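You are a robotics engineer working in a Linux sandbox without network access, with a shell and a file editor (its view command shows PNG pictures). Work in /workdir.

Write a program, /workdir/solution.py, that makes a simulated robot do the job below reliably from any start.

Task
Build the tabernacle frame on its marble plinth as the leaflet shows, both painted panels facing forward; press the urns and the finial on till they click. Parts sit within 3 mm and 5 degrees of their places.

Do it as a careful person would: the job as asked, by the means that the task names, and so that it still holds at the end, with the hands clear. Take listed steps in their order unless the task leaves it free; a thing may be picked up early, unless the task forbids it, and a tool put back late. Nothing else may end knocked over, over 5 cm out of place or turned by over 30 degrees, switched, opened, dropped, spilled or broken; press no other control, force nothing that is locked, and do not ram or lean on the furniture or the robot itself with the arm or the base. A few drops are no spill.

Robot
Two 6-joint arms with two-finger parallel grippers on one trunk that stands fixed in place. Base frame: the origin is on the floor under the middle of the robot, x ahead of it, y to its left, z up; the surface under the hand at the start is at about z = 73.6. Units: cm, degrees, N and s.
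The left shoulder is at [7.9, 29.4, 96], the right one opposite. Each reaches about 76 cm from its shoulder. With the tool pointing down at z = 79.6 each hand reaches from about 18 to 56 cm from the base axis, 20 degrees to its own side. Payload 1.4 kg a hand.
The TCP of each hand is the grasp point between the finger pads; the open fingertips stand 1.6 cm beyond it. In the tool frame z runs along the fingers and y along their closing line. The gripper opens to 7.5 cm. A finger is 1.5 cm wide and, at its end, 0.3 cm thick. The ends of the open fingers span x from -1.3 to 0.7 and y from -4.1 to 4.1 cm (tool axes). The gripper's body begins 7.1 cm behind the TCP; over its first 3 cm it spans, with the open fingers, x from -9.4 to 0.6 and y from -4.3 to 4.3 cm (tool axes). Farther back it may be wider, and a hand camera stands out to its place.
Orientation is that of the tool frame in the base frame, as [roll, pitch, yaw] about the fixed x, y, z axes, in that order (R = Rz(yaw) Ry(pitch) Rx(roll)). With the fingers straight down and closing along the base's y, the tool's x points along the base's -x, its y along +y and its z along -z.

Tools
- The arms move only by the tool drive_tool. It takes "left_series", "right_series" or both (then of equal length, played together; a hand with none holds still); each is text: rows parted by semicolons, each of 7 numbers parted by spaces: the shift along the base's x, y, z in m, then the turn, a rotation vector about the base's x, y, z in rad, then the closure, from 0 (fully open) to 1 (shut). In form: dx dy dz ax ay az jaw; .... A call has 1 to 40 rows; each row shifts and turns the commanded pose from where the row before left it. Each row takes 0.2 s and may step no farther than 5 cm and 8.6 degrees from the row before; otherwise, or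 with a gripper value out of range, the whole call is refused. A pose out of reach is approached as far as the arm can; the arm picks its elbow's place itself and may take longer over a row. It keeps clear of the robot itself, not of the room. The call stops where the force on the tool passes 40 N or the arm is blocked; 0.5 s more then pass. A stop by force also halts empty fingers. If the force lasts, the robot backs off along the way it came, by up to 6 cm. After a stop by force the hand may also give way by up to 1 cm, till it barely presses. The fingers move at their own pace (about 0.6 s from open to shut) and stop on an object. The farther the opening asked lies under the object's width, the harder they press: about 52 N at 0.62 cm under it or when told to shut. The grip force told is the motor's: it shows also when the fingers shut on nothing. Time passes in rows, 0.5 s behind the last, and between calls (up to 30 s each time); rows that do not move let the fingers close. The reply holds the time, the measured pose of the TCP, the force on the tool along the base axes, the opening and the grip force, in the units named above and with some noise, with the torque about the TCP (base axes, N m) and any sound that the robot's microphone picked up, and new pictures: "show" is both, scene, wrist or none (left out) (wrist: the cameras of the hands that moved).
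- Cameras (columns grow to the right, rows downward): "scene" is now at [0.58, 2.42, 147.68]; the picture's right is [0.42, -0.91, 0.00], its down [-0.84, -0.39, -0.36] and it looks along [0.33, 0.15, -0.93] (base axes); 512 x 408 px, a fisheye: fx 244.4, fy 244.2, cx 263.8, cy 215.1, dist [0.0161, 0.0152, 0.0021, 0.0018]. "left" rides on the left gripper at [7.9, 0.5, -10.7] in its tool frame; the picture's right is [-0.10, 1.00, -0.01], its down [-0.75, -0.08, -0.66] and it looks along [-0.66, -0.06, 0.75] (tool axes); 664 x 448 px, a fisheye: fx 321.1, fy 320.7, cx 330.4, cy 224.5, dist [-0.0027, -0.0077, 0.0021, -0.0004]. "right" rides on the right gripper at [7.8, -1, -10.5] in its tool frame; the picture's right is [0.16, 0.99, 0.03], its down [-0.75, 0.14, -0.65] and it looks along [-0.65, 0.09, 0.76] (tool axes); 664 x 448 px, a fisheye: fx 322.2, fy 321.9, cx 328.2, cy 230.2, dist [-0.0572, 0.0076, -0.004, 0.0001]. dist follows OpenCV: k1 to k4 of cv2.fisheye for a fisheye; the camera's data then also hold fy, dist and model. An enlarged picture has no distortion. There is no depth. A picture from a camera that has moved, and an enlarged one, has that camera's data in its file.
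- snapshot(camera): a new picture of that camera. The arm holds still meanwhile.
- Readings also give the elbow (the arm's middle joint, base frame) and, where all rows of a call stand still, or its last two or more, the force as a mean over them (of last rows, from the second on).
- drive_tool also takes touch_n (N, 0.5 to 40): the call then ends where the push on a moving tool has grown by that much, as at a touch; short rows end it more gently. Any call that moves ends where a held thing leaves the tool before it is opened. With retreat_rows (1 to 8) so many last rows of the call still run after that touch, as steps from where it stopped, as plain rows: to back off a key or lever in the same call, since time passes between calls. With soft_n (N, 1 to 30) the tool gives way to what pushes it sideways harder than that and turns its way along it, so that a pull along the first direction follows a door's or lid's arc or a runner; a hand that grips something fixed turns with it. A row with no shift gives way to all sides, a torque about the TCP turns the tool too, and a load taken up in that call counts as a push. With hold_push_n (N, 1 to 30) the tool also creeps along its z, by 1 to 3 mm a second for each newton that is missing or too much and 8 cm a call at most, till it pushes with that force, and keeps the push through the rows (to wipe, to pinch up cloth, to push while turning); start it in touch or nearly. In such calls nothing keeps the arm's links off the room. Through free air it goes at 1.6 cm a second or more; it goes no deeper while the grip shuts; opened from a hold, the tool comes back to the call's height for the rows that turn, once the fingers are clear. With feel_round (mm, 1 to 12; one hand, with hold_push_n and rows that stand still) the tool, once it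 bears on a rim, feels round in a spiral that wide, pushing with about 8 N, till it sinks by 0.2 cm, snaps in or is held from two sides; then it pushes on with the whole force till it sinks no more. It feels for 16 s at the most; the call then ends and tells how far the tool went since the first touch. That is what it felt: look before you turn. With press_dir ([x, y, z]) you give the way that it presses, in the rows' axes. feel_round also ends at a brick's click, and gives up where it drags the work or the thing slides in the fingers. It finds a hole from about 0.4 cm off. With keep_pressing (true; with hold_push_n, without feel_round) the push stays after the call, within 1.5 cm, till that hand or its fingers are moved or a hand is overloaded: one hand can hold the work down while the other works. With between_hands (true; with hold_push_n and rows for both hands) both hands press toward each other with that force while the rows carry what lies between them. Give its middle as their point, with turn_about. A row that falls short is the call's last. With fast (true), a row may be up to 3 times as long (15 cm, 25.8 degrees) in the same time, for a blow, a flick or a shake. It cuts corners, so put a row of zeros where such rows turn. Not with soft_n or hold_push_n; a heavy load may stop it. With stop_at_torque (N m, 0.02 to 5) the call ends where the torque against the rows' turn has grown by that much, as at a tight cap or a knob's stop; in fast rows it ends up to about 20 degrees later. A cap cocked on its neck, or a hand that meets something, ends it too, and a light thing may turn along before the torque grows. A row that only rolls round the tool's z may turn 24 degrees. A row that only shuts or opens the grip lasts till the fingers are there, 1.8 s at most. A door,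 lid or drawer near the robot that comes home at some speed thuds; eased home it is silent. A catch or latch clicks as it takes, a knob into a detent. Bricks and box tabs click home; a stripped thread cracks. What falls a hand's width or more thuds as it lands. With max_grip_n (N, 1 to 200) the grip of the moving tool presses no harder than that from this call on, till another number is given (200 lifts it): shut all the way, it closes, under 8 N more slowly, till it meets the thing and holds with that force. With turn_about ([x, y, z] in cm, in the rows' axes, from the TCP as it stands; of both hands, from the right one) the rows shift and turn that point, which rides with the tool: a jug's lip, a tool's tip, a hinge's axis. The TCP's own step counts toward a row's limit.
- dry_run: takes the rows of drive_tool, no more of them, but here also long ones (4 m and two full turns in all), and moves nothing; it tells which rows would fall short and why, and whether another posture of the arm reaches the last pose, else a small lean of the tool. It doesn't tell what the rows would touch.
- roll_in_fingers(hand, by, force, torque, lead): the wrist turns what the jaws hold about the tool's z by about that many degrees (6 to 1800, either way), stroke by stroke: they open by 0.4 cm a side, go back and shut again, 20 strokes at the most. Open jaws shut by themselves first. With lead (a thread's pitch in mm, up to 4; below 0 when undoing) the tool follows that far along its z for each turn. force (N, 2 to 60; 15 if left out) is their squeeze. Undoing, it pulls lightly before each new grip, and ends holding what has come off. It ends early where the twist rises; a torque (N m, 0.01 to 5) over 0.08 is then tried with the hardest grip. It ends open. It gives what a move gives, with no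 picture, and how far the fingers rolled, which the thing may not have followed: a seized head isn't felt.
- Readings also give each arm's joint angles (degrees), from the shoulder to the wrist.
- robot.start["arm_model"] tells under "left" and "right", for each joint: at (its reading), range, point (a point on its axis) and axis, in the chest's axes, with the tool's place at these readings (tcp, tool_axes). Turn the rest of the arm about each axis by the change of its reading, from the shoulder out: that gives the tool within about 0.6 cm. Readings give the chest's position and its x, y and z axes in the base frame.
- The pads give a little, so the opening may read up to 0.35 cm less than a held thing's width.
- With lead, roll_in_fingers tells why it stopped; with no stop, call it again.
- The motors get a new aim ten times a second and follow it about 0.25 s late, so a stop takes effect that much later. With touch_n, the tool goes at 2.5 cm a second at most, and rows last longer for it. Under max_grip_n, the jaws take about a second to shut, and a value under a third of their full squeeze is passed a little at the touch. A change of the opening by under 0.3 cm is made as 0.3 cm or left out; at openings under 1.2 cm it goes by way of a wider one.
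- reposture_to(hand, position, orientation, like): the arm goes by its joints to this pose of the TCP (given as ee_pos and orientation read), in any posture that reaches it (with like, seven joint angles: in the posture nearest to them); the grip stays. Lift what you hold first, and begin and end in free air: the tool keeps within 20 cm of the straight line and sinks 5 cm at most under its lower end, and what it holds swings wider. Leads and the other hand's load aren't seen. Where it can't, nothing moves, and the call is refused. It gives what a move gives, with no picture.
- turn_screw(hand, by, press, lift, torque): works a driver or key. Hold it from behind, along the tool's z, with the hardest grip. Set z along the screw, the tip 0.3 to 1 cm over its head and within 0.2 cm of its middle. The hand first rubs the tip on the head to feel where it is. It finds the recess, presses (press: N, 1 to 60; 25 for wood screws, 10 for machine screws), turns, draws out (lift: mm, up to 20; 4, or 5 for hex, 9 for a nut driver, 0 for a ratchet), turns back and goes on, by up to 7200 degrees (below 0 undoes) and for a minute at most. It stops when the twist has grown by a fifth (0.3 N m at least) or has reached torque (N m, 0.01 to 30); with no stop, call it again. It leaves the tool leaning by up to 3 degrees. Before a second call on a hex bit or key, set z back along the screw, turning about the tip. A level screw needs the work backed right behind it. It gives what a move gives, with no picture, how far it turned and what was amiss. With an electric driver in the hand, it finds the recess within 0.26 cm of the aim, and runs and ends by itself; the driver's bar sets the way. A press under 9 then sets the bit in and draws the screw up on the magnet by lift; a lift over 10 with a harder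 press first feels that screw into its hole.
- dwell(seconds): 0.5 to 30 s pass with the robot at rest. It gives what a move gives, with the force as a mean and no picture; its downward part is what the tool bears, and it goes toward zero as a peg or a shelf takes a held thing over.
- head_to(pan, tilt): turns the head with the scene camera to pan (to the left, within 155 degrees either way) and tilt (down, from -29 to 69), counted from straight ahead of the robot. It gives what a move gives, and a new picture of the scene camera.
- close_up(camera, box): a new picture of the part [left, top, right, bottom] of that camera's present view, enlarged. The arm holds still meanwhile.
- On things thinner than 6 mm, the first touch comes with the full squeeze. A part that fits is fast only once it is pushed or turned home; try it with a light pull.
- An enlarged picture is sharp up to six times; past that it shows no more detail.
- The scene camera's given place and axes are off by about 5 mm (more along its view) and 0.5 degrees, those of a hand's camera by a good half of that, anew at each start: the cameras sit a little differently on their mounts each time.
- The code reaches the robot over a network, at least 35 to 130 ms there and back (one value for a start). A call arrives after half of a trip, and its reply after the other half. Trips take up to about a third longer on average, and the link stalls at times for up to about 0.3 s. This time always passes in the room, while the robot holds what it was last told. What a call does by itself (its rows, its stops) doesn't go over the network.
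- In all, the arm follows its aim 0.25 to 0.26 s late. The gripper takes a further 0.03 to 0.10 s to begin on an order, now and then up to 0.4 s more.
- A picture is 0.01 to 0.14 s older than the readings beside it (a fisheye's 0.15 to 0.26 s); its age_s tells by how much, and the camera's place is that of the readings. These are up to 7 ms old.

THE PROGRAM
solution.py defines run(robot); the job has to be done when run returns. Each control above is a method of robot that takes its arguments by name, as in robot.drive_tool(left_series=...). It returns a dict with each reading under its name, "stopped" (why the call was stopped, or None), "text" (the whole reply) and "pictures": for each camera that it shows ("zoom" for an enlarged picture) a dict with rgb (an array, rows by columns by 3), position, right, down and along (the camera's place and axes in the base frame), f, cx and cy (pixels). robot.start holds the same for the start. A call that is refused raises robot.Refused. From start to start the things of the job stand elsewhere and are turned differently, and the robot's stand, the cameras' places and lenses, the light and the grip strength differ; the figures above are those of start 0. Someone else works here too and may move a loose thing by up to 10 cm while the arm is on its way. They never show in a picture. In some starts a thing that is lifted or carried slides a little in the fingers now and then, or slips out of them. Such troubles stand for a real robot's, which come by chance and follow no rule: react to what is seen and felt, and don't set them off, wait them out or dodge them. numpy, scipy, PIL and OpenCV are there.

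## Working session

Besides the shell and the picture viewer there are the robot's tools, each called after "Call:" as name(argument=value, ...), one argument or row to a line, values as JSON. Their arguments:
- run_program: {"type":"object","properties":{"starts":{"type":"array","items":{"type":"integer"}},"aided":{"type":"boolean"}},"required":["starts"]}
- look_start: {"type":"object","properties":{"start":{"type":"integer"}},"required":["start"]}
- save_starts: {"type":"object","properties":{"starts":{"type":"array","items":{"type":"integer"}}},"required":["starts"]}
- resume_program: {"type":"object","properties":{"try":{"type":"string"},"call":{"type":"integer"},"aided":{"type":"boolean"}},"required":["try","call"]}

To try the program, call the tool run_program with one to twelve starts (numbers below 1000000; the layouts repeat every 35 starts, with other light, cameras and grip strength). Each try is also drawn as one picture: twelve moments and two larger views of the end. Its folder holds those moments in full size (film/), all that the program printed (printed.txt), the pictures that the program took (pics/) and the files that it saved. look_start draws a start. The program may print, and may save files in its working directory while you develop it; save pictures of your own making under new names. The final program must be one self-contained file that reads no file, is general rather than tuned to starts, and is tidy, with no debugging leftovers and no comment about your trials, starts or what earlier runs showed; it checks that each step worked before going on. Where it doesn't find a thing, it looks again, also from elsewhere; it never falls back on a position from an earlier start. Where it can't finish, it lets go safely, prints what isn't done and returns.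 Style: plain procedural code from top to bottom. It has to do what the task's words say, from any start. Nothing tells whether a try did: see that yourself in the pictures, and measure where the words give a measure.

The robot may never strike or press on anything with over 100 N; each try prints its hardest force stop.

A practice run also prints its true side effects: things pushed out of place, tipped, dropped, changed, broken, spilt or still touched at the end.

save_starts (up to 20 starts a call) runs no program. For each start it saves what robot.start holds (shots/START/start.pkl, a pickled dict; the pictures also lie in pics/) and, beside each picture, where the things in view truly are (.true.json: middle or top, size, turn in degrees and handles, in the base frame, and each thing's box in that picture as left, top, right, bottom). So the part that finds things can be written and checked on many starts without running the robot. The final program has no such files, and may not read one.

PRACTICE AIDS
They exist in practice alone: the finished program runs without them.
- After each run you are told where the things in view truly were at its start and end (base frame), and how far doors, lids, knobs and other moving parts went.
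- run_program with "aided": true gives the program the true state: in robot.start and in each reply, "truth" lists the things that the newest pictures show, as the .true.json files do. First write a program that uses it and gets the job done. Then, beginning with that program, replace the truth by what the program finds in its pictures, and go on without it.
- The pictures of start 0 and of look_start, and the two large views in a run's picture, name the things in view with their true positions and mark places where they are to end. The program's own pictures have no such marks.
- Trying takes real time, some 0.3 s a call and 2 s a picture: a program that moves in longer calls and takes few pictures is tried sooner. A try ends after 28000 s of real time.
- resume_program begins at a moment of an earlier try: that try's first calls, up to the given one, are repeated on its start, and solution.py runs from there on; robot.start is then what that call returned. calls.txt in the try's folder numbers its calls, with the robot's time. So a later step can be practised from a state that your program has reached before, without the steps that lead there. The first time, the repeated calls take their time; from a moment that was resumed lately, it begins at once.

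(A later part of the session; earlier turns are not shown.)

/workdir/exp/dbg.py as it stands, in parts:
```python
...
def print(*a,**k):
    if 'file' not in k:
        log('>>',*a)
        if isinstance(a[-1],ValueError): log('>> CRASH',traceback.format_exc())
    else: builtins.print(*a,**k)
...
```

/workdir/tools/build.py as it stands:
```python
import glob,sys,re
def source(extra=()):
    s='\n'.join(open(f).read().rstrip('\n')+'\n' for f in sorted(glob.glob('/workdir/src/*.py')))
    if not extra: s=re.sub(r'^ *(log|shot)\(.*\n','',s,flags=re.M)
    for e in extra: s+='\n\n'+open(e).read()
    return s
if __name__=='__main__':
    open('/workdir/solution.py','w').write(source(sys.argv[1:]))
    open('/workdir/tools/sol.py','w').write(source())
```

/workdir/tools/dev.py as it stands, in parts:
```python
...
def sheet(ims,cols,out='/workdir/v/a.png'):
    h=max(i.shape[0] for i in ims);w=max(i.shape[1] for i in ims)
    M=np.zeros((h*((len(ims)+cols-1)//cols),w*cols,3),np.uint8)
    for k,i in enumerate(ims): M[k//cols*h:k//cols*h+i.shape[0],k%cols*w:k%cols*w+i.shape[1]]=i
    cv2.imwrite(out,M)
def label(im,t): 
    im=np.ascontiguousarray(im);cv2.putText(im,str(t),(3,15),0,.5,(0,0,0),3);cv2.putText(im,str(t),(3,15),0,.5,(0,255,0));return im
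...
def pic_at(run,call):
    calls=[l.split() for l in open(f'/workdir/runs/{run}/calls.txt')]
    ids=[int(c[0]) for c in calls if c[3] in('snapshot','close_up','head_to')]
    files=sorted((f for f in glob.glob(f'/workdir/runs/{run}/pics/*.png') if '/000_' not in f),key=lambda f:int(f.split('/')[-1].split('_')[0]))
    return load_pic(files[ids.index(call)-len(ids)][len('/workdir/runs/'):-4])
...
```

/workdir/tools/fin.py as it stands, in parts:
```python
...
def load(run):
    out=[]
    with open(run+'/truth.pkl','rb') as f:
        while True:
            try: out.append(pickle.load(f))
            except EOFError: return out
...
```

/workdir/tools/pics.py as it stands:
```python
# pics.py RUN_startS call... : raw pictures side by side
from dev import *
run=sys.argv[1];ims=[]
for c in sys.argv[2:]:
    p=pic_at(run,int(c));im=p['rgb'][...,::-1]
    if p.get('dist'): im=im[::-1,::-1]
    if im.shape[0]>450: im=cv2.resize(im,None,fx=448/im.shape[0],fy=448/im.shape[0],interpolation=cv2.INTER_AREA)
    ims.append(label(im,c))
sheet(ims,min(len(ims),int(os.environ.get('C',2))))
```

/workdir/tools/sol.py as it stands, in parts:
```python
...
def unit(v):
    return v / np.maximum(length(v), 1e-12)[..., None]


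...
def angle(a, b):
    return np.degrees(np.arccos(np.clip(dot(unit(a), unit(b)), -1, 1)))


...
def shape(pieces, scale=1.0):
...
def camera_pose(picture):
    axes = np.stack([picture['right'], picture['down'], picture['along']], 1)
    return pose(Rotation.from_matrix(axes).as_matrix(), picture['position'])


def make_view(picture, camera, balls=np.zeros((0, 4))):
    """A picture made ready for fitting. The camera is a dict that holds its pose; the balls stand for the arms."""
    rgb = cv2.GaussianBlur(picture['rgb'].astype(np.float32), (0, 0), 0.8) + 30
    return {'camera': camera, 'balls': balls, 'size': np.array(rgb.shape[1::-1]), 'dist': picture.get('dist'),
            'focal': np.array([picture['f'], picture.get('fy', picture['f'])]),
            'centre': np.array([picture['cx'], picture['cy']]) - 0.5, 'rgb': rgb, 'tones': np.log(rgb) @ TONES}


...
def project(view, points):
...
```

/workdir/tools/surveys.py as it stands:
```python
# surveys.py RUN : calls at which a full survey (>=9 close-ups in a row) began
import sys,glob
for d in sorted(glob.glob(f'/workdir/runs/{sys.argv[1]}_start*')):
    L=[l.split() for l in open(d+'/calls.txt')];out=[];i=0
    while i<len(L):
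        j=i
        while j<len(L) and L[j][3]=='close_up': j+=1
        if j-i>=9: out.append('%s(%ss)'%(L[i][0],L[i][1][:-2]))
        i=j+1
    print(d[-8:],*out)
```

View /workdir/v/a.png

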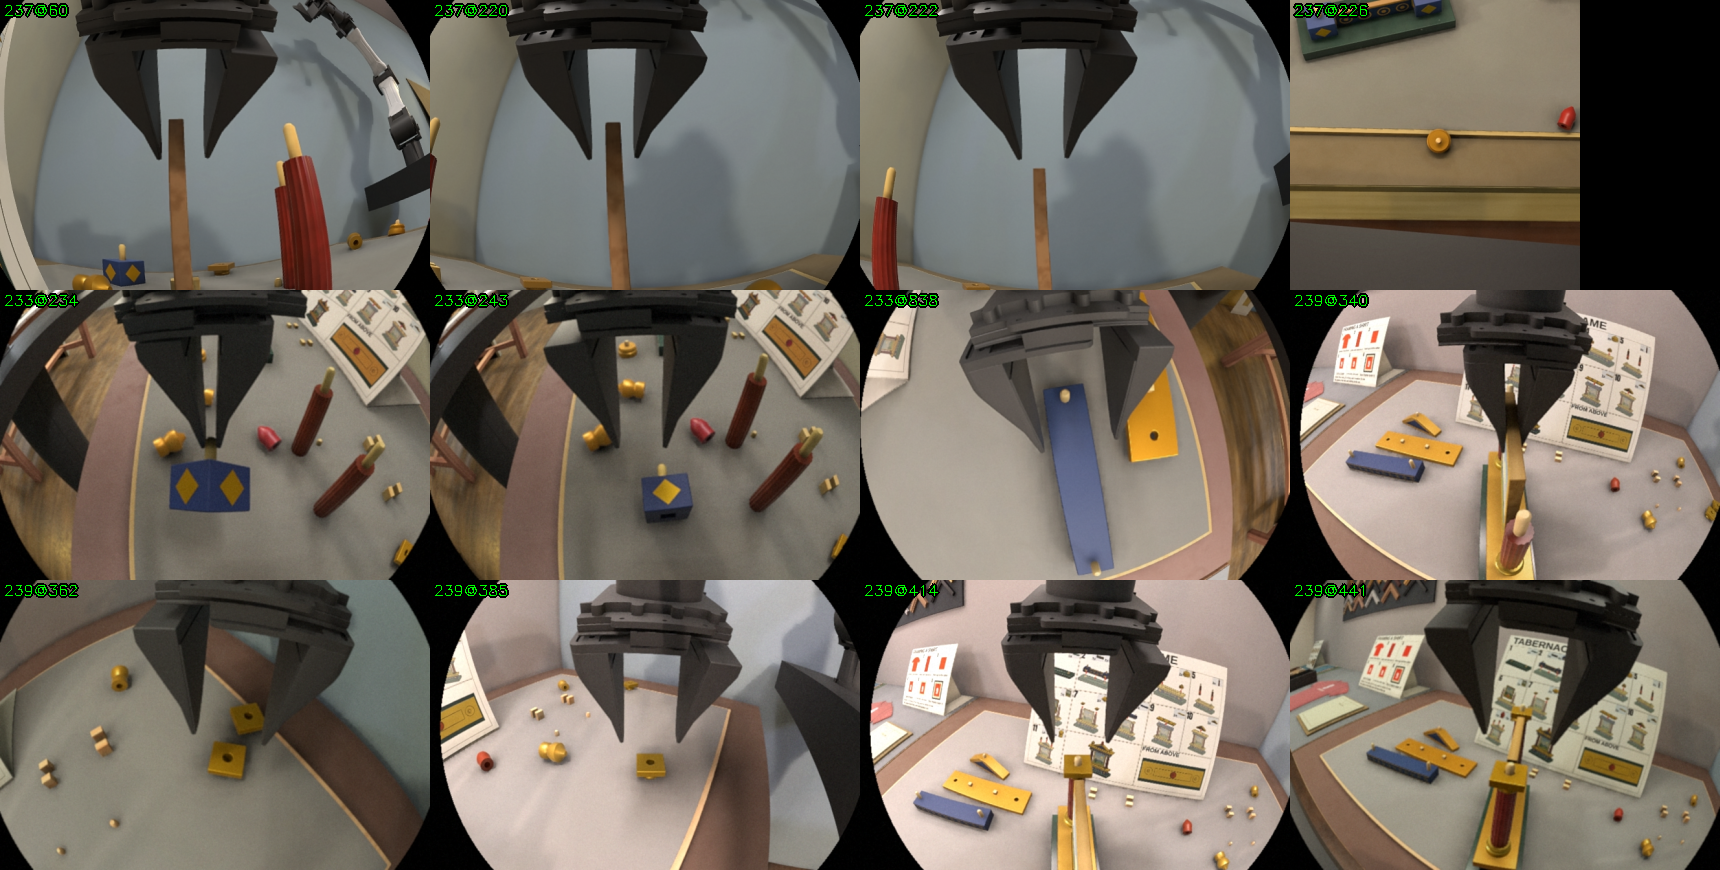

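Call:
run_program(
  starts=[241,242,243,244,256,257,260],
)

```text
start 241: the program ran to its end; ended at 1543 s after 772 calls; force stops 0; side effects: none; picture: runs/082_start241/film.png
truly, at the start (base frame, cm): marble plinth middle [47.2, 3.5, 76.3], turned -103.0 degrees; blue pedestal middle [34.9, -7.5, 77.2], turned -112.0 degrees; red column middle [49.6, -21.3, 80.5], turned -151.0 degrees; column capital middle [41.1, -13.8, 75.5], turned -5.0 degrees; blue pedestal middle [35.9, -35.2, 77.2], turned 70.0 degrees; column base middle [31.1, 6.6, 76.0], turned 172.0 degrees; red column middle [48.0, -28.7, 80.5], turned 76.0 degrees; column capital middle [49.1, -10.7, 75.5], turned -80.0 degrees; blue apron panel middle [59.4, 4.0, 76.5], turned 87.0 degrees; gilt sill middle [35.7, 38.0, 75.3], turned -81.0 degrees; landscape panel middle [58.2, -28.5, 81.2], turned 87.0 degrees; blue frieze middle [45.4, 33.6, 76.8], turned 92.0 degrees; gilt cornice middle [54.6, 32.8, 75.6], turned 74.0 degrees; gilt pediment middle [68.0, 29.9, 77.0], turned 20.0 degrees; gilt urn middle [24.6, -10.3, 75.0], turned 121.0 degrees; gilt urn middle [51.9, -36.6, 75.9], turned -121.0 degrees
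truly, at the end (base frame, cm): marble plinth middle [47.2, 3.5, 76.3], turned -103.0 degrees; blue pedestal middle [48.9, 10.7, 79.2], turned 76.0 degrees; column base middle [45.5, -3.7, 82.1], turned 114.0 degrees; red column middle [45.5, -3.7, 88.1], turned -133.0 degrees; column capital middle [48.9, 10.6, 92.2], turned -13.0 degrees; column base middle [48.9, 10.7, 82.1], turned 134.0 degrees; red column middle [48.9, 10.6, 88.1], turned 132.0 degrees; gilt sill middle [47.2, 3.5, 80.2], turned 77.0 degrees; landscape panel middle [47.2, 3.5, 86.5], turned -103.0 degrees; blue frieze middle [47.2, 3.4, 95.0], turned 77.0 degrees; gilt cornice middle [47.2, 3.4, 96.0], turned -103.0 degrees; gilt pediment middle [47.2, 3.4, 98.4], turned 77.0 degrees; gilt urn middle [49.0, 11.4, 97.9], turned -76.0 degrees; gilt urn middle [45.3, -4.5, 97.9], turned -117.0 degrees; red finial middle [47.2, 3.4, 101.2], turned 109.0 degrees
The frame is built.

start 242: the program ran to its end; ended at 1498 s after 739 calls; force stops 0; side effects: none; picture: runs/082_start242/film.png
truly, at the start (base frame, cm): marble plinth middle [46.8, -5.0, 76.5], turned -87.0 degrees; blue pedestal middle [34.3, -46.4, 77.4], turned 100.0 degrees; column base middle [37.4, -21.9, 76.2], turned 120.0 degrees; red column middle [45.7, -31.3, 80.5], turned 86.0 degrees; column capital middle [28.6, -29.9, 75.8], turned 98.0 degrees; blue pedestal middle [52.9, -42.7, 77.4], turned -44.0 degrees; column base middle [37.2, -1.8, 76.2], turned 160.0 degrees; red column middle [44.1, -38.3, 80.5], turned -140.0 degrees; column capital middle [54.9, -19.6, 75.8], turned 94.0 degrees; blue apron panel middle [54.3, -2.4, 76.7], turned 74.0 degrees; gilt sill middle [32.1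, 7.8, 75.6], turned -99.0 degrees; landscape panel middle [52.8, -36.7, 81.2], turned 156.0 degrees; blue frieze middle [37.5, 32.4, 76.9], turned -117.0 degrees; gilt cornice middle [50.6, 31.8, 75.9], turned -148.0 degrees; gilt pediment middle [61.2, 27.0, 77.1], turned -90.0 degrees; gilt urn middle [32.5, -8.1, 76.1], turned -124.0 degrees
truly, at the end (base frame, cm): marble plinth middle [46.8, -5.0, 76.5], turned -87.0 degrees; blue pedestal middle [46.5, 2.0, 79.2], turned -87.0 degrees; red column middle [47.2, -12.0, 87.8], turned -92.0 degrees; column capital middle [46.6, 2.0, 91.7], turned 92.0 degrees; column base middle [46.6, 2.0, 82.0], turned 5.0 degrees; red column middle [46.6, 2.0, 87.8], turned -132.0 degrees; gilt sill middle [46.9, -5.0, 80.3], turned -87.0 degrees; landscape panel middle [46.9, -5.0, 86.2], turned -87.0 degrees; blue frieze middle [46.9, -5.0, 94.3], turned 92.0 degrees; gilt cornice middle [46.9, -4.9, 95.3], turned 92.0 degrees; gilt pediment middle [46.9, -4.9, 97.5], turned -88.0 degrees; gilt urn middle [46.6, 2.8, 97.1], turned 78.0 degrees; gilt urn middle [47.2, -12.7, 97.1], turned -149.0 degrees; red finial middle [46.9, -4.9, 100.2], turned 60.0 degrees
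The frame is built.

start 243: the program ran to its end; ended at 1482 s after 776 calls; force stops 0; side effects: none; picture: runs/082_start243/film.png
truly, at the start (base frame, cm): marble plinth middle [52.9, 8.4, 76.5], turned -93.0 degrees; blue pedestal middle [36.4, -23.2, 77.4], turned 53.0 degrees; column base middle [37.6, 0.7, 76.1], turned 8.0 degrees; red column middle [49.6, -15.5, 80.6], turned 127.0 degrees; column capital middle [44.6, -39.7, 75.7], turned -130.0 degrees; blue pedestal middle [30.6, -14.9, 77.4], turned -42.0 degrees; column base middle [32.2, -3.5, 76.1], turned -112.0 degrees; red column middle [51.8, -25.4, 80.6], turned -116.0 degrees; column capital middle [35.5, 20.0, 75.7], turned 167.0 degrees; blue apron panel middle [59.3, 9.8, 76.7], turned 89.0 degrees; gilt sill middle [54.5, 42.8, 75.5], turned 67.0 degrees; landscape panel middle [60.4, -23.0, 81.3], turned -172.0 degrees; blue frieze middle [43.7, 37.5, 76.9], turned 79.0 degrees; gilt cornice middle [35.1, 40.4, 75.8], turned -87.0 degrees; gilt pediment middle [68.2, 40.8, 77.1], turned 107.0 degrees; gilt urn middle [58.4, -5.0, 76.1], turned 127.0 degrees
truly, at the end (base frame, cm): marble plinth middle [48.8, 17.5, 76.5], turned -93.0 degrees; column base middle [48.4, 10.2, 82.2], turned 21.0 degrees; red column middle [49.2, 24.7, 88.2], turned 178.0 degrees; column base middle [49.2, 24.7, 82.2], turned -71.0 degrees; red column middle [48.4, 10.1, 88.2], turned -97.0 degrees; gilt sill middle [48.8, 17.4, 80.4], turned -93.0 degrees; landscape panel middle [48.8, 17.4, 86.6], turned -93.0 degrees; blue frieze middle [48.8, 17.4, 95.0], turned 87.0 degrees; gilt cornice middle [48.8, 17.4, 96.0], turned -93.0 degrees; gilt pediment middle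 [48.8, 17.4, 98.3], turned 87.0 degrees; gilt urn middle [48.4, 9.3, 97.9], turned -123.0 degrees; gilt urn middle [49.2, 25.5, 97.9], turned 118.0 degrees; red finial middle [48.8, 17.4, 101.1], turned 147.0 degrees
Setback: the frame is not where it was
The frame is built.

start 244: the program ran to its end; ended at 1245 s after 625 calls; force stops 0; side effects: none; picture: runs/082_start244/film.png
truly, at the start (base frame, cm): marble plinth middle [37.3, 15.5, 75.4], turned 110.0 degrees; blue pedestal middle [43.3, -2.5, 76.3], turned 139.0 degrees; column base middle [35.3, -8.8, 75.1], turned -104.0 degrees; red column middle [42.9, -12.8, 79.5], turned -50.0 degrees; column capital middle [27.3, -14.0, 74.7], turned 120.0 degrees; blue pedestal middle [47.5, -24.9, 76.3], turned 162.0 degrees; column base middle [35.4, -27.9, 75.1], turned -89.0 degrees; red column middle [44.9, -16.5, 79.5], turned 110.0 degrees; column capital middle [58.8, -22.2, 74.7], turned 6.0 degrees; blue apron panel middle [44.9, 16.4, 75.6], turned 103.0 degrees; gilt sill middle [20.6, 40.7, 74.5], turned 103.0 degrees; landscape panel middle [50.7, -14.5, 80.1], turned -21.0 degrees; blue frieze middle [28.7, 43.0, 75.8], turned 91.0 degrees; gilt cornice middle [39.3, 41.8, 74.8], turned -71.0 degrees; gilt pediment middle [49.6, 46.4, 76.0], turned 61.0 degrees; gilt urn middle [25.5, -4.1, 75.0], turned 120.0 degrees
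truly, at the end (base frame, cm): marble plinth middle [37.3, 15.5, 75.4], turned 110.0 degrees; red column middle [34.7, 22.2, 86.8], turned -47.0 degrees; red column middle [39.8, 8.8, 86.8], turned 106.0 degrees; gilt sill middle [37.2, 15.5, 79.2], turned -69.0 degrees; landscape panel middle [37.2, 15.5, 85.2], turned -69.0 degrees; blue frieze middle [37.2, 15.5, 93.5], turned -70.0 degrees; gilt cornice middle [37.2, 15.4, 94.5], turned -69.0 degrees; gilt pediment middle [37.2, 15.4, 96.7], turned -70.0 degrees; gilt urn middle [34.5, 22.8, 96.3], turned -130.0 degrees; gilt urn middle [40.0, 8.1, 96.3], turned -35.0 degrees; red finial middle [37.2, 15.4, 99.4], turned 169.0 degrees
The frame is built.

start 256: the program ran to its end; ended at 1346 s after 708 calls; force stops 0; side effects: none; picture: runs/082_start256/film.png
truly, at the start (base frame, cm): marble plinth middle [38.5, 30.2, 75.8], turned -167.0 degrees; blue pedestal middle [52.7, 7.7, 76.7], turned 173.0 degrees; column base middle [37.5, 9.7, 75.5], turned -108.0 degrees; red column middle [45.9, -1.2, 80.0], turned 15.0 degrees; column capital middle [56.2, -18.1, 75.1], turned -88.0 degrees; blue pedestal middle [35.7, -5.1, 76.7], turned -72.0 degrees; column base middle [50.7, -13.6, 75.5], turned -89.0 degrees; red column middle [46.0, -7.9, 80.0], turned -147.0 degrees; column capital middle [63.1, -8.1, 75.1], turned 99.0 degrees; blue apron panel middle [52.5, 26.2, 76.0], turned 96.0 degrees; gilt sill middle [22.2, 51.9, 74.9], turned -99.0 degrees; landscape panel middle [56.4, -5.8, 80.7], turned 96.0 degrees; blue frieze middle [33.4, 49.9, 76.3], turned -80.0 degrees; gilt cornice middle [44.2, 52.6, 75.2], turned 95.0 degrees; gilt pediment middle [54.3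, 55.1, 76.5], turned -107.0 degrees; gilt urn middle [42.9, 12.4, 75.4], turned -65.0 degrees
truly, at the end (base frame, cm): marble plinth middle [38.5, 30.2, 75.8], turned -167.0 degrees; red column middle [45.8, 31.9, 87.6], turned 18.0 degrees; column base middle [31.4, 28.5, 81.6], turned -80.0 degrees; red column middle [31.5, 28.6, 87.6], turned -102.0 degrees; gilt sill middle [38.6, 30.2, 79.8], turned -167.0 degrees; landscape panel middle [38.7, 30.2, 86.0], turned -167.0 degrees; gilt cornice middle [38.7, 30.2, 95.5], turned 13.0 degrees; gilt pediment middle [38.7, 30.2, 97.8], turned -167.0 degrees; gilt urn middle [30.7, 28.4, 97.3], turned -136.0 degrees; gilt urn middle [46.6, 32.0, 97.3], turned 149.0 degrees; red finial middle [38.7, 30.2, 100.6], turned -108.0 degrees
The frame is built.

start 257: the program ran to its end; ended at 1492 s after 778 calls; force stops 0; side effects: none; picture: runs/082_start257/film.png
truly, at the start (base frame, cm): marble plinth middle [43.3, -8.3, 76.1], turned -103.0 degrees; blue pedestal middle [50.8, -22.2, 76.9], turned -120.0 degrees; column base middle [47.5, -29.1, 75.7], turned 31.0 degrees; red column middle [45.5, -35.8, 80.0], turned -24.0 degrees; column capital middle [33.7, -45.8, 75.3], turned 149.0 degrees; blue pedestal middle [21.7, -34.0, 76.4], turned -91.0 degrees; column base middle [55.4, -37.7, 75.7], turned -161.0 degrees; red column middle [44.8, -39.5, 80.0], turned 51.0 degrees; column capital middle [45.1, -48.5, 75.3], turned -2.0 degrees; blue apron panel middle [54.7, -10.3, 76.2], turned 83.0 degrees; gilt sill middle [30.6, -0.9, 75.1], turned -97.0 degrees; landscape panel middle [51.6, -42.1, 80.7], turned 4.0 degrees; blue frieze middle [41.5, 19.0, 76.5],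 turned 68.0 degrees; gilt cornice middle [50.8, 18.2, 75.4], turned 78.0 degrees; gilt pediment middle [35.2, 24.2, 76.7], turned -121.0 degrees; gilt urn middle [31.5, -25.6, 75.6], turned 169.0 degrees
truly, at the end (base frame, cm): marble plinth middle [43.3, -8.3, 76.1], turned -103.0 degrees; red column middle [44.9, -1.5, 87.2], turned -64.0 degrees; column capital middle [41.8, -15.1, 91.1], turned -103.0 degrees; blue pedestal middle [41.7, -15.1, 78.7], turned -13.0 degrees; column base middle [41.8, -15.1, 81.5], turned -84.0 degrees; red column middle [41.8, -15.1, 87.2], turned 90.0 degrees; gilt sill middle [43.3, -8.3, 79.8], turned -103.0 degrees; landscape panel middle [43.4, -8.2, 85.7], turned -104.0 degrees; blue frieze middle [43.3, -8.3, 93.7], turned 77.0 degrees; gilt cornice middle [43.4, -8.3, 94.7], turned 77.0 degrees; gilt pediment middle [43.4, -8.2, 96.8], turned -103.0 degrees; gilt urn middle [41.6, -15.8, 96.4], turned -134.0 degrees; gilt urn middle [45.1, -0.8, 96.4], turned 152.0 degrees; red finial middle [43.4, -8.2, 99.5], turned -144.0 degrees
The frame is built.

start 260: the program ran to its end; ended at 1321 s after 685 calls; force stops 0; side effects: none; picture: runs/082_start260/film.png
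truly, at the start (base frame, cm): marble plinth middle [43.2, 15.2, 76.3], turned -31.0 degrees; blue pedestal middle [39.8, -12.2, 77.1], turned -176.0 degrees; column base middle [60.6, -3.2, 75.9], turned -53.0 degrees; red column middle [56.3, -14.5, 80.3], turned 113.0 degrees; column capital middle [62.2, -31.3, 75.5], turned -178.0 degrees; blue pedestal middle [48.6, 1.9, 77.1], turned -66.0 degrees; column base middle [41.3, -0.7, 75.9], turned -46.0 degrees; red column middle [54.3, -23.1, 80.3], turned 119.0 degrees; column capital middle [34.7, -34.0, 75.5], turned 138.0 degrees; blue apron panel middle [63.3, 9.6, 76.4], turned 90.0 degrees; gilt sill middle [58.7, 34.7, 75.3], turned 108.0 degrees; landscape panel middle [63.0, -22.6, 80.9], turned 156.0 degrees; blue frieze middle [49.2, 34.7, 76.7], turned 100.0 degrees; gilt cornice middle [38.4, 46.9, 75.6], turned -73.0 degrees; gilt pediment middle [70.6, 38.1, 76.9], turned -151.0 degrees; gilt urn middle [35.8, -17.3, 75.9], turned -13.0 degrees
truly, at the end (base frame, cm): marble plinth middle [43.2, 15.1, 76.3], turned -31.0 degrees; column base middle [49.3, 11.4, 81.8], turned -56.0 degrees; red column middle [37.2, 18.9, 87.7], turned 149.0 degrees; column base middle [37.2, 18.9, 81.8], turned 12.0 degrees; red column middle [49.3, 11.4, 87.7], turned 147.0 degrees; gilt sill middle [43.2, 15.1, 80.0], turned 148.0 degrees; landscape panel middle [43.2, 15.1, 86.1], turned -32.0 degrees; blue frieze middle [43.3, 15.1, 94.3], turned -32.0 degrees; gilt cornice middle [43.2, 15.1, 95.3], turned 148.0 degrees; gilt pediment middle [43.2, 15.0, 97.5], turned 148.0 degrees; gilt urn middle [36.6, 19.3, 97.1], turned 86.0 degrees; gilt urn middle [50.0, 10.9, 97.1], turned -137.0 degrees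; red finial middle [43.2, 15.0, 100.2], turned -167.0 degrees
The frame is built.
```

```bash
cd /workdir; python tools/ends.py 082 && cp v/a.png v/ends.png; python tools/aprons.py 082 && cp v/a.png v/apr.png; python tools/surveys.py 082; python - <<'EOF'
import numpy as np
# plinth, cornice, pediment, urns, finial as told after the runs
E={233:[(54.4,8.0,76.2),(54.5,7.9,95.3),(54.4,8.0,97.5),(54.6,0.0,97.1),(54.3,15.8,97.1),(54.4,8.0,100.2)],
235:[(49.2,8.4,76.7),(49.2,8.2,95.8),(49.2,8.3,98.0),(52.3,15.5,97.6),(46.2,1.0,97.6),(49.2,8.3,100.7)],
236:[(46.1,19.2,76.8),(46.2,19.1,95.7),(46.2,19.1,97.9),(47.1,11.3,97.5),(45.2,26.9,97.5),(46.2,19.1,100.6)],
237:[(46.9,13.5,76.5),(46.8,13.5,95.4),(46.9,13.5,97.6),(49.4,6.1,97.2),(44.2,20.9,97.2),(46.9,13.5,100.3)],
238:[(43.8,17.0,76.1),(43.8,17.0,94.7),(43.9,17.0,96.9),(41.4,9.6,96.5),(46.2,24.3,96.5),(43.9,17.0,99.6)],
239:[(37.8,16.1,75.7),(37.9,16.0,94.5),(38.0,15.9,96.7),(45.3,18.4,96.3),(30.5,13.7,96.3),(38.0,15.9,99.4)],
240:[(44.0,1.4,76.1),(44.0,1.4,95.9),(44.0,1.3,98.2),(44.9,-6.7,97.8),(43.0,9.5,97.8),(44.0,1.3,101.0)],
241:[(47.2,3.5,76.3),(47.2,3.4,96.0),(47.2,3.4,98.4),(49.0,11.4,97.9),(45.3,-4.5,97.9),(47.2,3.4,101.2)],
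242:[(46.8,-5.0,76.5),(46.9,-4.9,95.3),(46.9,-4.9,97.5),(46.6,2.8,97.1),(47.2,-12.7,97.1),(46.9,-4.9,100.2)],
243:[(48.8,17.5,76.5),(48.8,17.4,96.0),(48.8,17.4,98.3),(48.4,9.3,97.9),(49.2,25.5,97.9),(48.8,17.4,101.1)],
244:[(37.3,15.5,75.4),(37.2,15.4,94.5),(37.2,15.4,96.7),(34.5,22.8,96.3),(40.0,8.1,96.3),(37.2,15.4,99.4)],
256:[(38.5,30.2,75.8),(38.7,30.2,95.5),(38.7,30.2,97.8),(30.7,28.4,97.3),(46.6,32.0,97.3),(38.7,30.2,100.6)],
257:[(43.3,-8.3,76.1),(43.4,-8.3,94.7),(43.4,-8.2,96.8),(41.6,-15.8,96.4),(45.1,-0.8,96.4),(43.4,-8.2,99.5)],
260:[(43.2,15.1,76.3),(43.2,15.1,95.3),(43.2,15.0,97.5),(36.6,19.3,97.1),(50.0,10.9,97.1),(43.2,15.0,100.2)]}
SC=np.load('v/scales.npy')*.9955
for s,v in E.items():
    p,c,g,a,b,f=map(np.array,v);k=SC[s%35]
    print(s,'sideways',[round(float(np.hypot(*(x-p)[:2])),2) for x in (c,g,(a+b)/2,f)],'height',[round(float(x[2]-p[2]-k*(h-1.6)),2) for x,h in ((c,21.7),(a,23.55),(b,23.55),(f,26.885))])
EOF
cmp solution.py final_081.py && echo same; grep -n -E '^\s*#|"""' solution.py | grep -i -E "start [0-9]|\brun [0-9]|layout|trial|earlier run|debug|todo|tested" ; grep -n -E '^\s*# [^-]' solution.py | cut -c1-130
```

```text
start241 4(11s) 41(125s) 241(534s) 314(670s) 764(1542s)
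start242 4(11s) 262(604s) 298(661s) 731(1497s)
start243 4(11s) 110(308s) 275(593s) 312(648s) 768(1481s)
start244 4(11s) 196(457s) 233(520s) 617(1244s)
start256 4(11s) 41(133s) 207(434s) 243(494s) 700(1345s)
start257 4(11s) 42(132s) 258(522s) 298(587s) 770(1491s)
start260 4(11s) 230(477s) 264(526s) 677(1320s)
233 sideways [0.14, 0.0, 0.11, 0.0] height [0.01, 0.06, 0.06, -0.01]
235 sideways [0.2, 0.1, 0.16, 0.1] height [-0.01, 0.04, 0.04, -0.03]
236 sideways [0.14, 0.14, 0.11, 0.14] height [-0.07, -0.01, -0.01, -0.06]
237 sideways [0.1, 0.0, 0.1, 0.0] height [-0.04, 0.01, 0.01, -0.03]
238 sideways [0.0, 0.1, 0.05, 0.1] height [-0.09, -0.01, -0.01, -0.02]
239 sideways [0.14, 0.28, 0.11, 0.28] height [-0.04, 0.03, 0.03, 0.0]
240 sideways [0.0, 0.1, 0.05, 0.1] height [0.0, 0.08, 0.08, -0.0]
241 sideways [0.1, 0.1, 0.07, 0.1] height [-0.06, 0.03, 0.03, 0.05]
242 sideways [0.14, 0.14, 0.11, 0.14] height [-0.04, 0.03, 0.03, 0.0]
243 sideways [0.1, 0.1, 0.1, 0.1] height [-0.08, 0.02, 0.02, -0.03]
244 sideways [0.14, 0.14, 0.07, 0.14] height [0.05, 0.1, 0.1, 0.04]
256 sideways [0.2, 0.2, 0.15, 0.2] height [0.04, 0.04, 0.04, 0.07]
257 sideways [0.1, 0.14, 0.05, 0.14] height [-0.05, -0.07, -0.07, -0.06]
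260 sideways [0.0, 0.1, 0.1, 0.1] height [-0.05, -0.0, -0.0, -0.06]
same
80:# A shape is made of convex solids (they hide and they collide), edge samples (point, tangent,
81:# the two faces' normals, bevel), flank samples of turned surfaces (centre, radius, normal)
82:# and skin samples (point, normal, paint).
193:# Nominal sizes. Each part's origin is the middle of its foot, x runs along the frame, -y is the front.
240:# How many there are of each kind, and in how many turns about z it looks the same (0: round).
246:# The turns from upright in which each kind can rest, the likeliest first.
319:# Brightness and two hues; the hues weigh more, as shadows leave them alone.
858:# An arm's true pose differs from its readings. The model of that difference has 23 numbers: shift and turn
859:# of the foot, six joint offsets, four sags, shift and turn of the camera's mount, and reach lost at full stretch.
860:# What the latest picture shows beyond that model is the trim, which holds till the arm travels on.
1018:# The arms are covered with balls (x, y, z, radius); the fingers' balls are tight, the others generous.
1032:# Along a finger: z, its range in x, and its thickness.
1511:# The leaflet's steps after the plinth: kind, place along the plinth, height of its foot,
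1512:# and how far it slides down onto its seat.
1519:# A capital is let go this far up its peg, as the landscape leaves the fingers no room lower down.
1525:# Where the fingers can pinch each kind: x, z, the height of the face below, the width,
1526:# the turns of the closing line from y, and how much less that pinch is liked.
1548:# Some parts can be taken askew in steps of these turns; they right themselves between the pads.
1553:# A base may be let go with this tilt, from which it drops upright.
1556:# A fingertip would catch in the sill's slot.
2007:# Where to try a part on its seat: how far along the line of sight, where the camera is least sure, and across it.
2012:# Parts that are not pushed onto their seats but drop the last bit; a push on a base can jolt the loose sill.
```

View /workdir/v/ends.png

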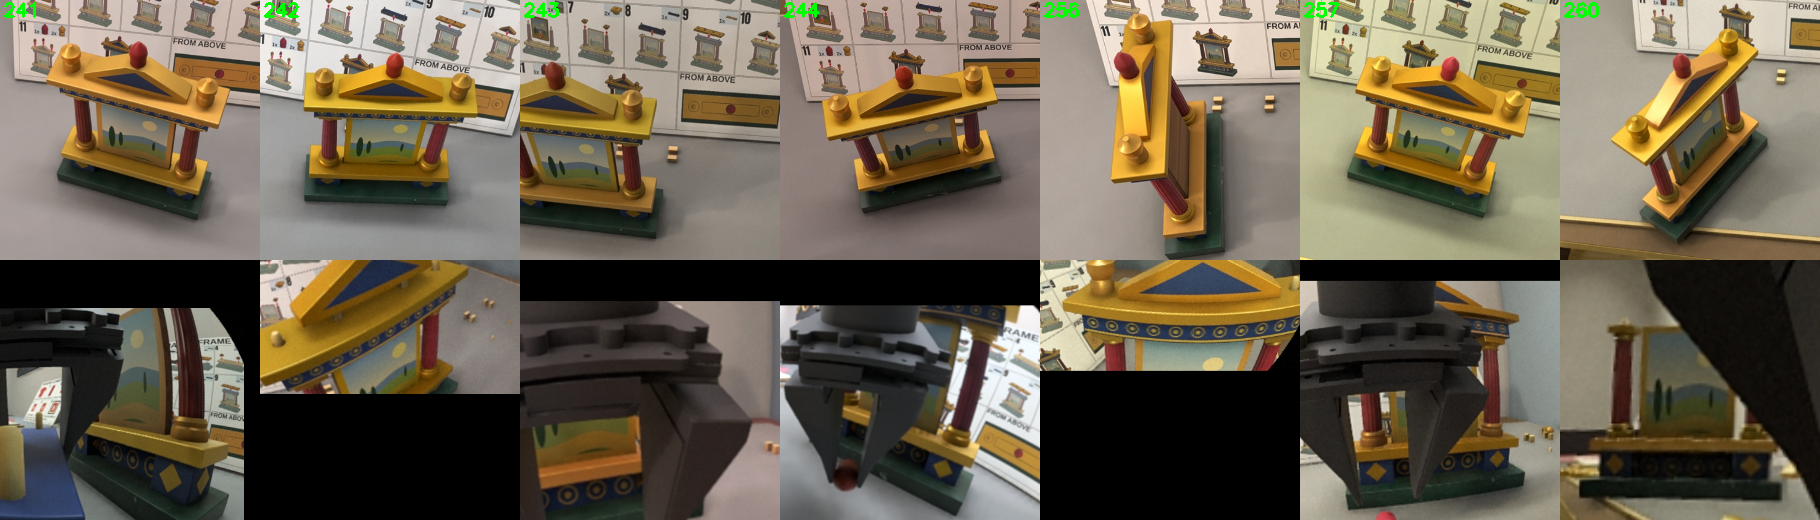

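View /workdir/v/apr.png

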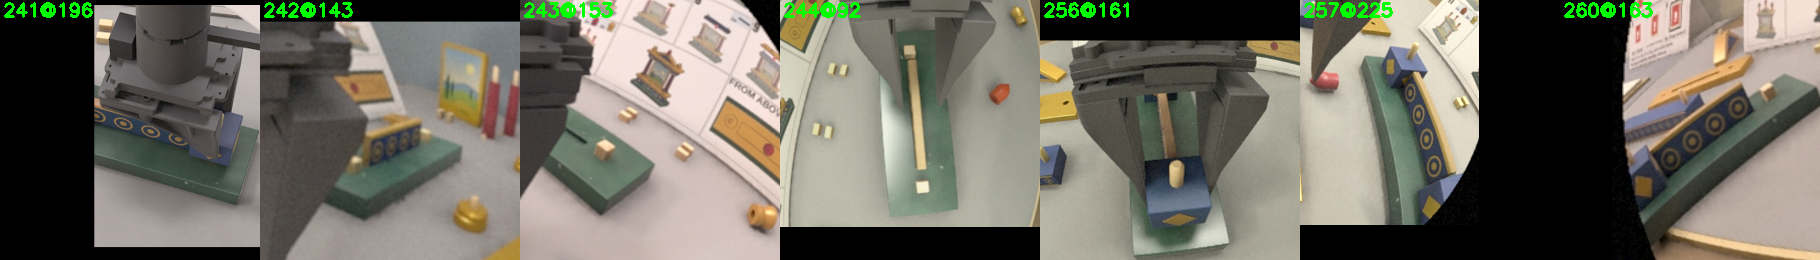

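```bash
cd /workdir/tools && python - <<'EOF'
from dev import *
ims=[]
def crop(run,c,pt,half):
    p=pic_at(run,c);v=make_view(p,{'pose':camera_pose(p),'grey':np.zeros(2,np.float32)});return v,project(v,np.array([pt]))[0]
run='082_start256';pt=np.array([38.5,30.2,77.5]);n=np.array([-.225,.974,0]);C=[]
for l in open(f'/workdir/runs/{run}/calls.txt'):
    c=int(l.split()[0])
    if 60<c<330 and ('snapshot' in l or 'close_up' in l):
        p=pic_at(run,c);d=np.array(p['position'])-pt
        if angle(-d,np.array(p['along']))<(40 if 'snapshot' in l else 7): C.append((unit(d)@n,c,'snapshot' in l))
C.sort()
def add(run,c,flip):
    im=pic_at(run,c)['rgb'][...,::-1];im=im[::-1,::-1] if flip else im
    k=300/im.shape[0];ims.append(label(cv2.resize(im,None,fx=k,fy=k,interpolation=cv2.INTER_AREA),f'{run[-3:]}@{c}'))
for _,c,f in C[-2:]+sorted([x for x in C if not x[2]],key=lambda x:x[1])[1:5:3]: add(run,c,f)
for f in sorted(glob.glob('/workdir/runs/082_start243/film/*'))[:4]:
    im=cv2.imread(f);k=300/im.shape[0];ims.append(label(cv2.resize(im,None,fx=k,fy=k,interpolation=cv2.INTER_AREA),'243 '+f.split('/')[-1]))
sheet(ims,4)
EOF
```

```text
(no output)
```

View /workdir/v/a.png

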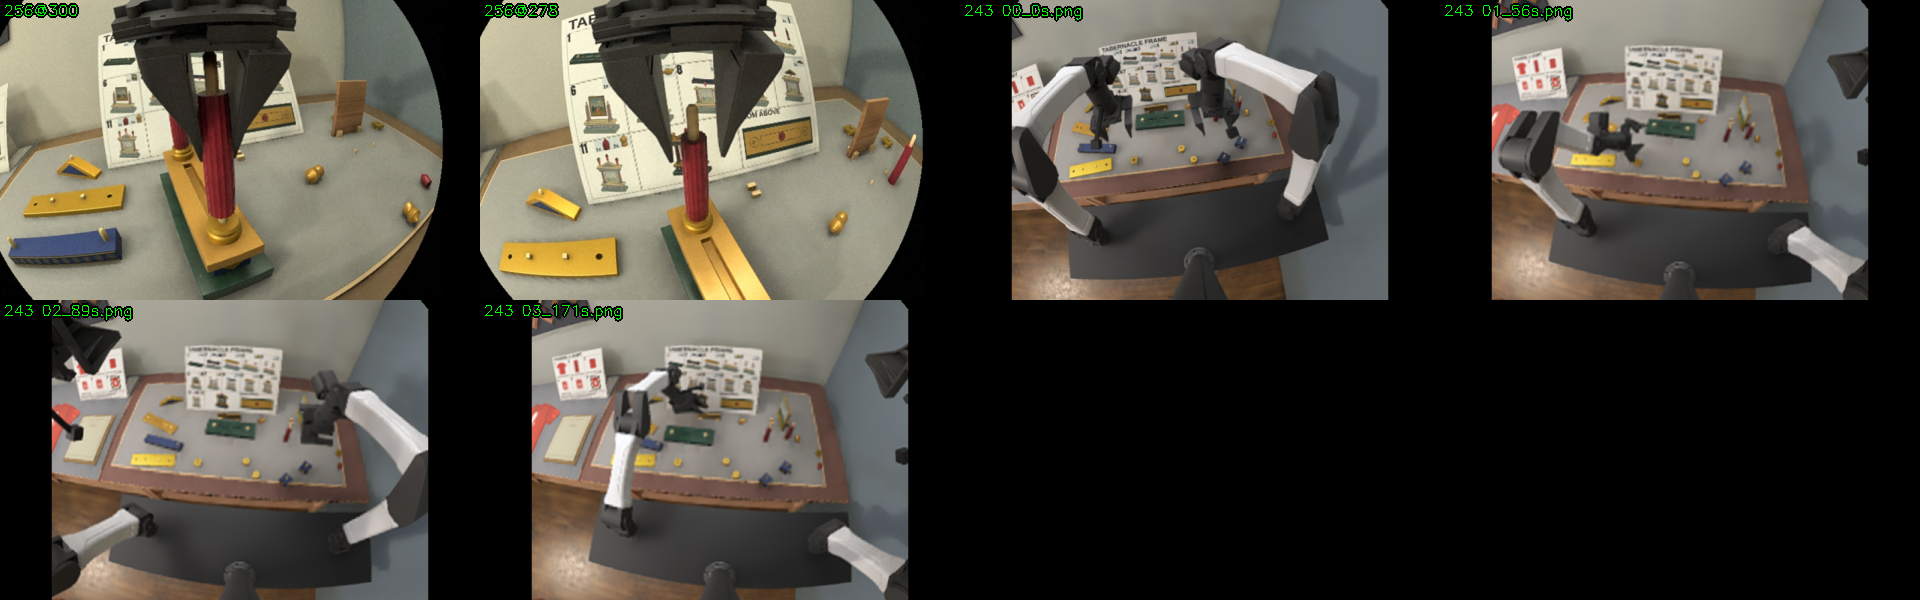

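```bash
cd /workdir/tools && python - <<'EOF'
from dev import *
ims=[];run='082_start256';pt=np.array([38.5,30.2,77.8]);n=np.array([-.225,.974,0]);C=[]
for l in open(f'/workdir/runs/{run}/calls.txt'):
    c=int(l.split()[0])
    if c>75 and ('snapshot' in l or ('close_up' in l and c<175)):
        p=pic_at(run,c);d=np.array(p['position'])-pt
        if angle(-d,np.array(p['along']))<(52 if 'snapshot' in l else 7): C.append((unit(d)@n,c,'snapshot' in l))
C.sort();print([(round(float(a),2),c) for a,c,f in C[-4:]+C[:4]])
def add(c,flip):
    im=pic_at(run,c)['rgb'][...,::-1];im=im[::-1,::-1] if flip else im
    k=300/im.shape[0];ims.append(label(cv2.resize(im,None,fx=k,fy=k,interpolation=cv2.INTER_AREA),f'256@{c}'))
Zs=sorted([x for x in C if not x[2]],key=lambda x:x[1])
for _,c,f in C[-3:]+C[:2]+[Zs[len(Zs)//3],Zs[len(Zs)*2//3],Zs[-1]]: add(c,f)
sheet(ims,4)
EOF
cd /workdir; cmp solution.py final_081.py && echo "solution.py unchanged"
```

```text
[(0.12, 265), (0.13, 278), (0.14, 271), (0.14, 268), (-0.98, 219), (-0.98, 224), (-0.97, 217), (-0.94, 368)]
solution.py unchangedTraceback (most recent call last):
  File "<stdin>", line 13, in <module>
IndexError: list index out of range
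```

View /workdir/v/a.png

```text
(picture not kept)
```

```bash
cd /workdir/tools && C=3 python pics.py 082_start256 217 219 368
```

```text
(no output)
```

View /workdir/v/a.png

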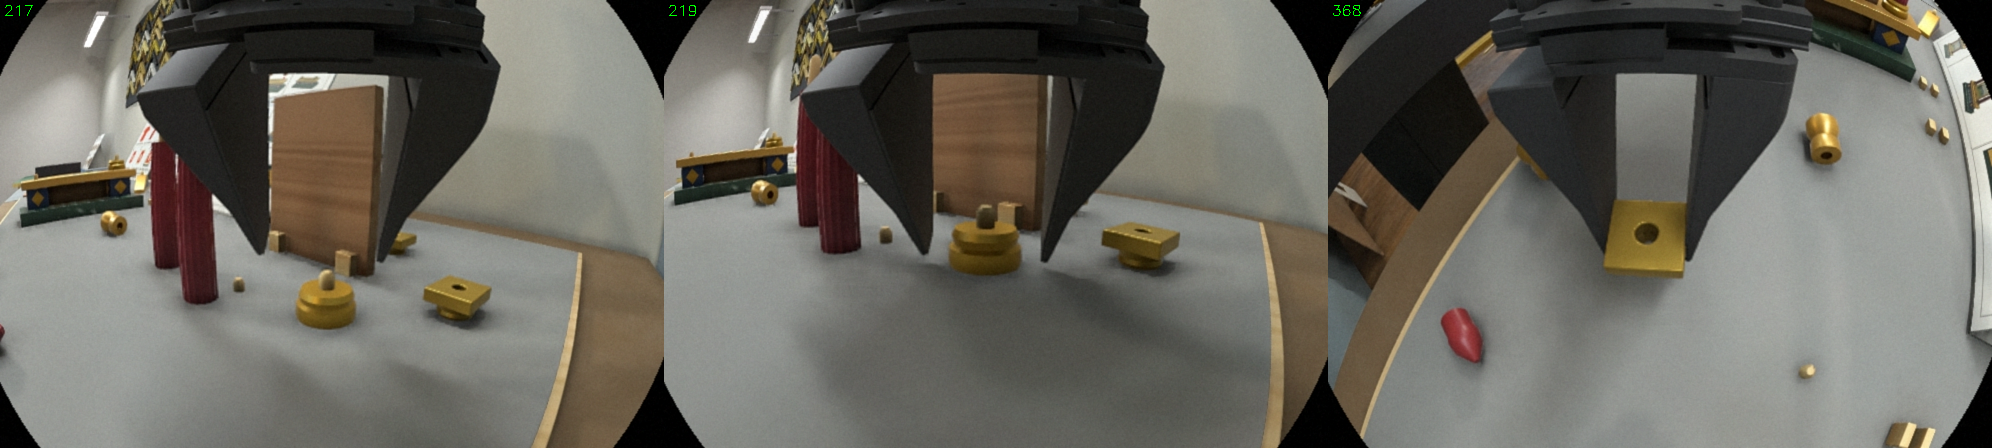

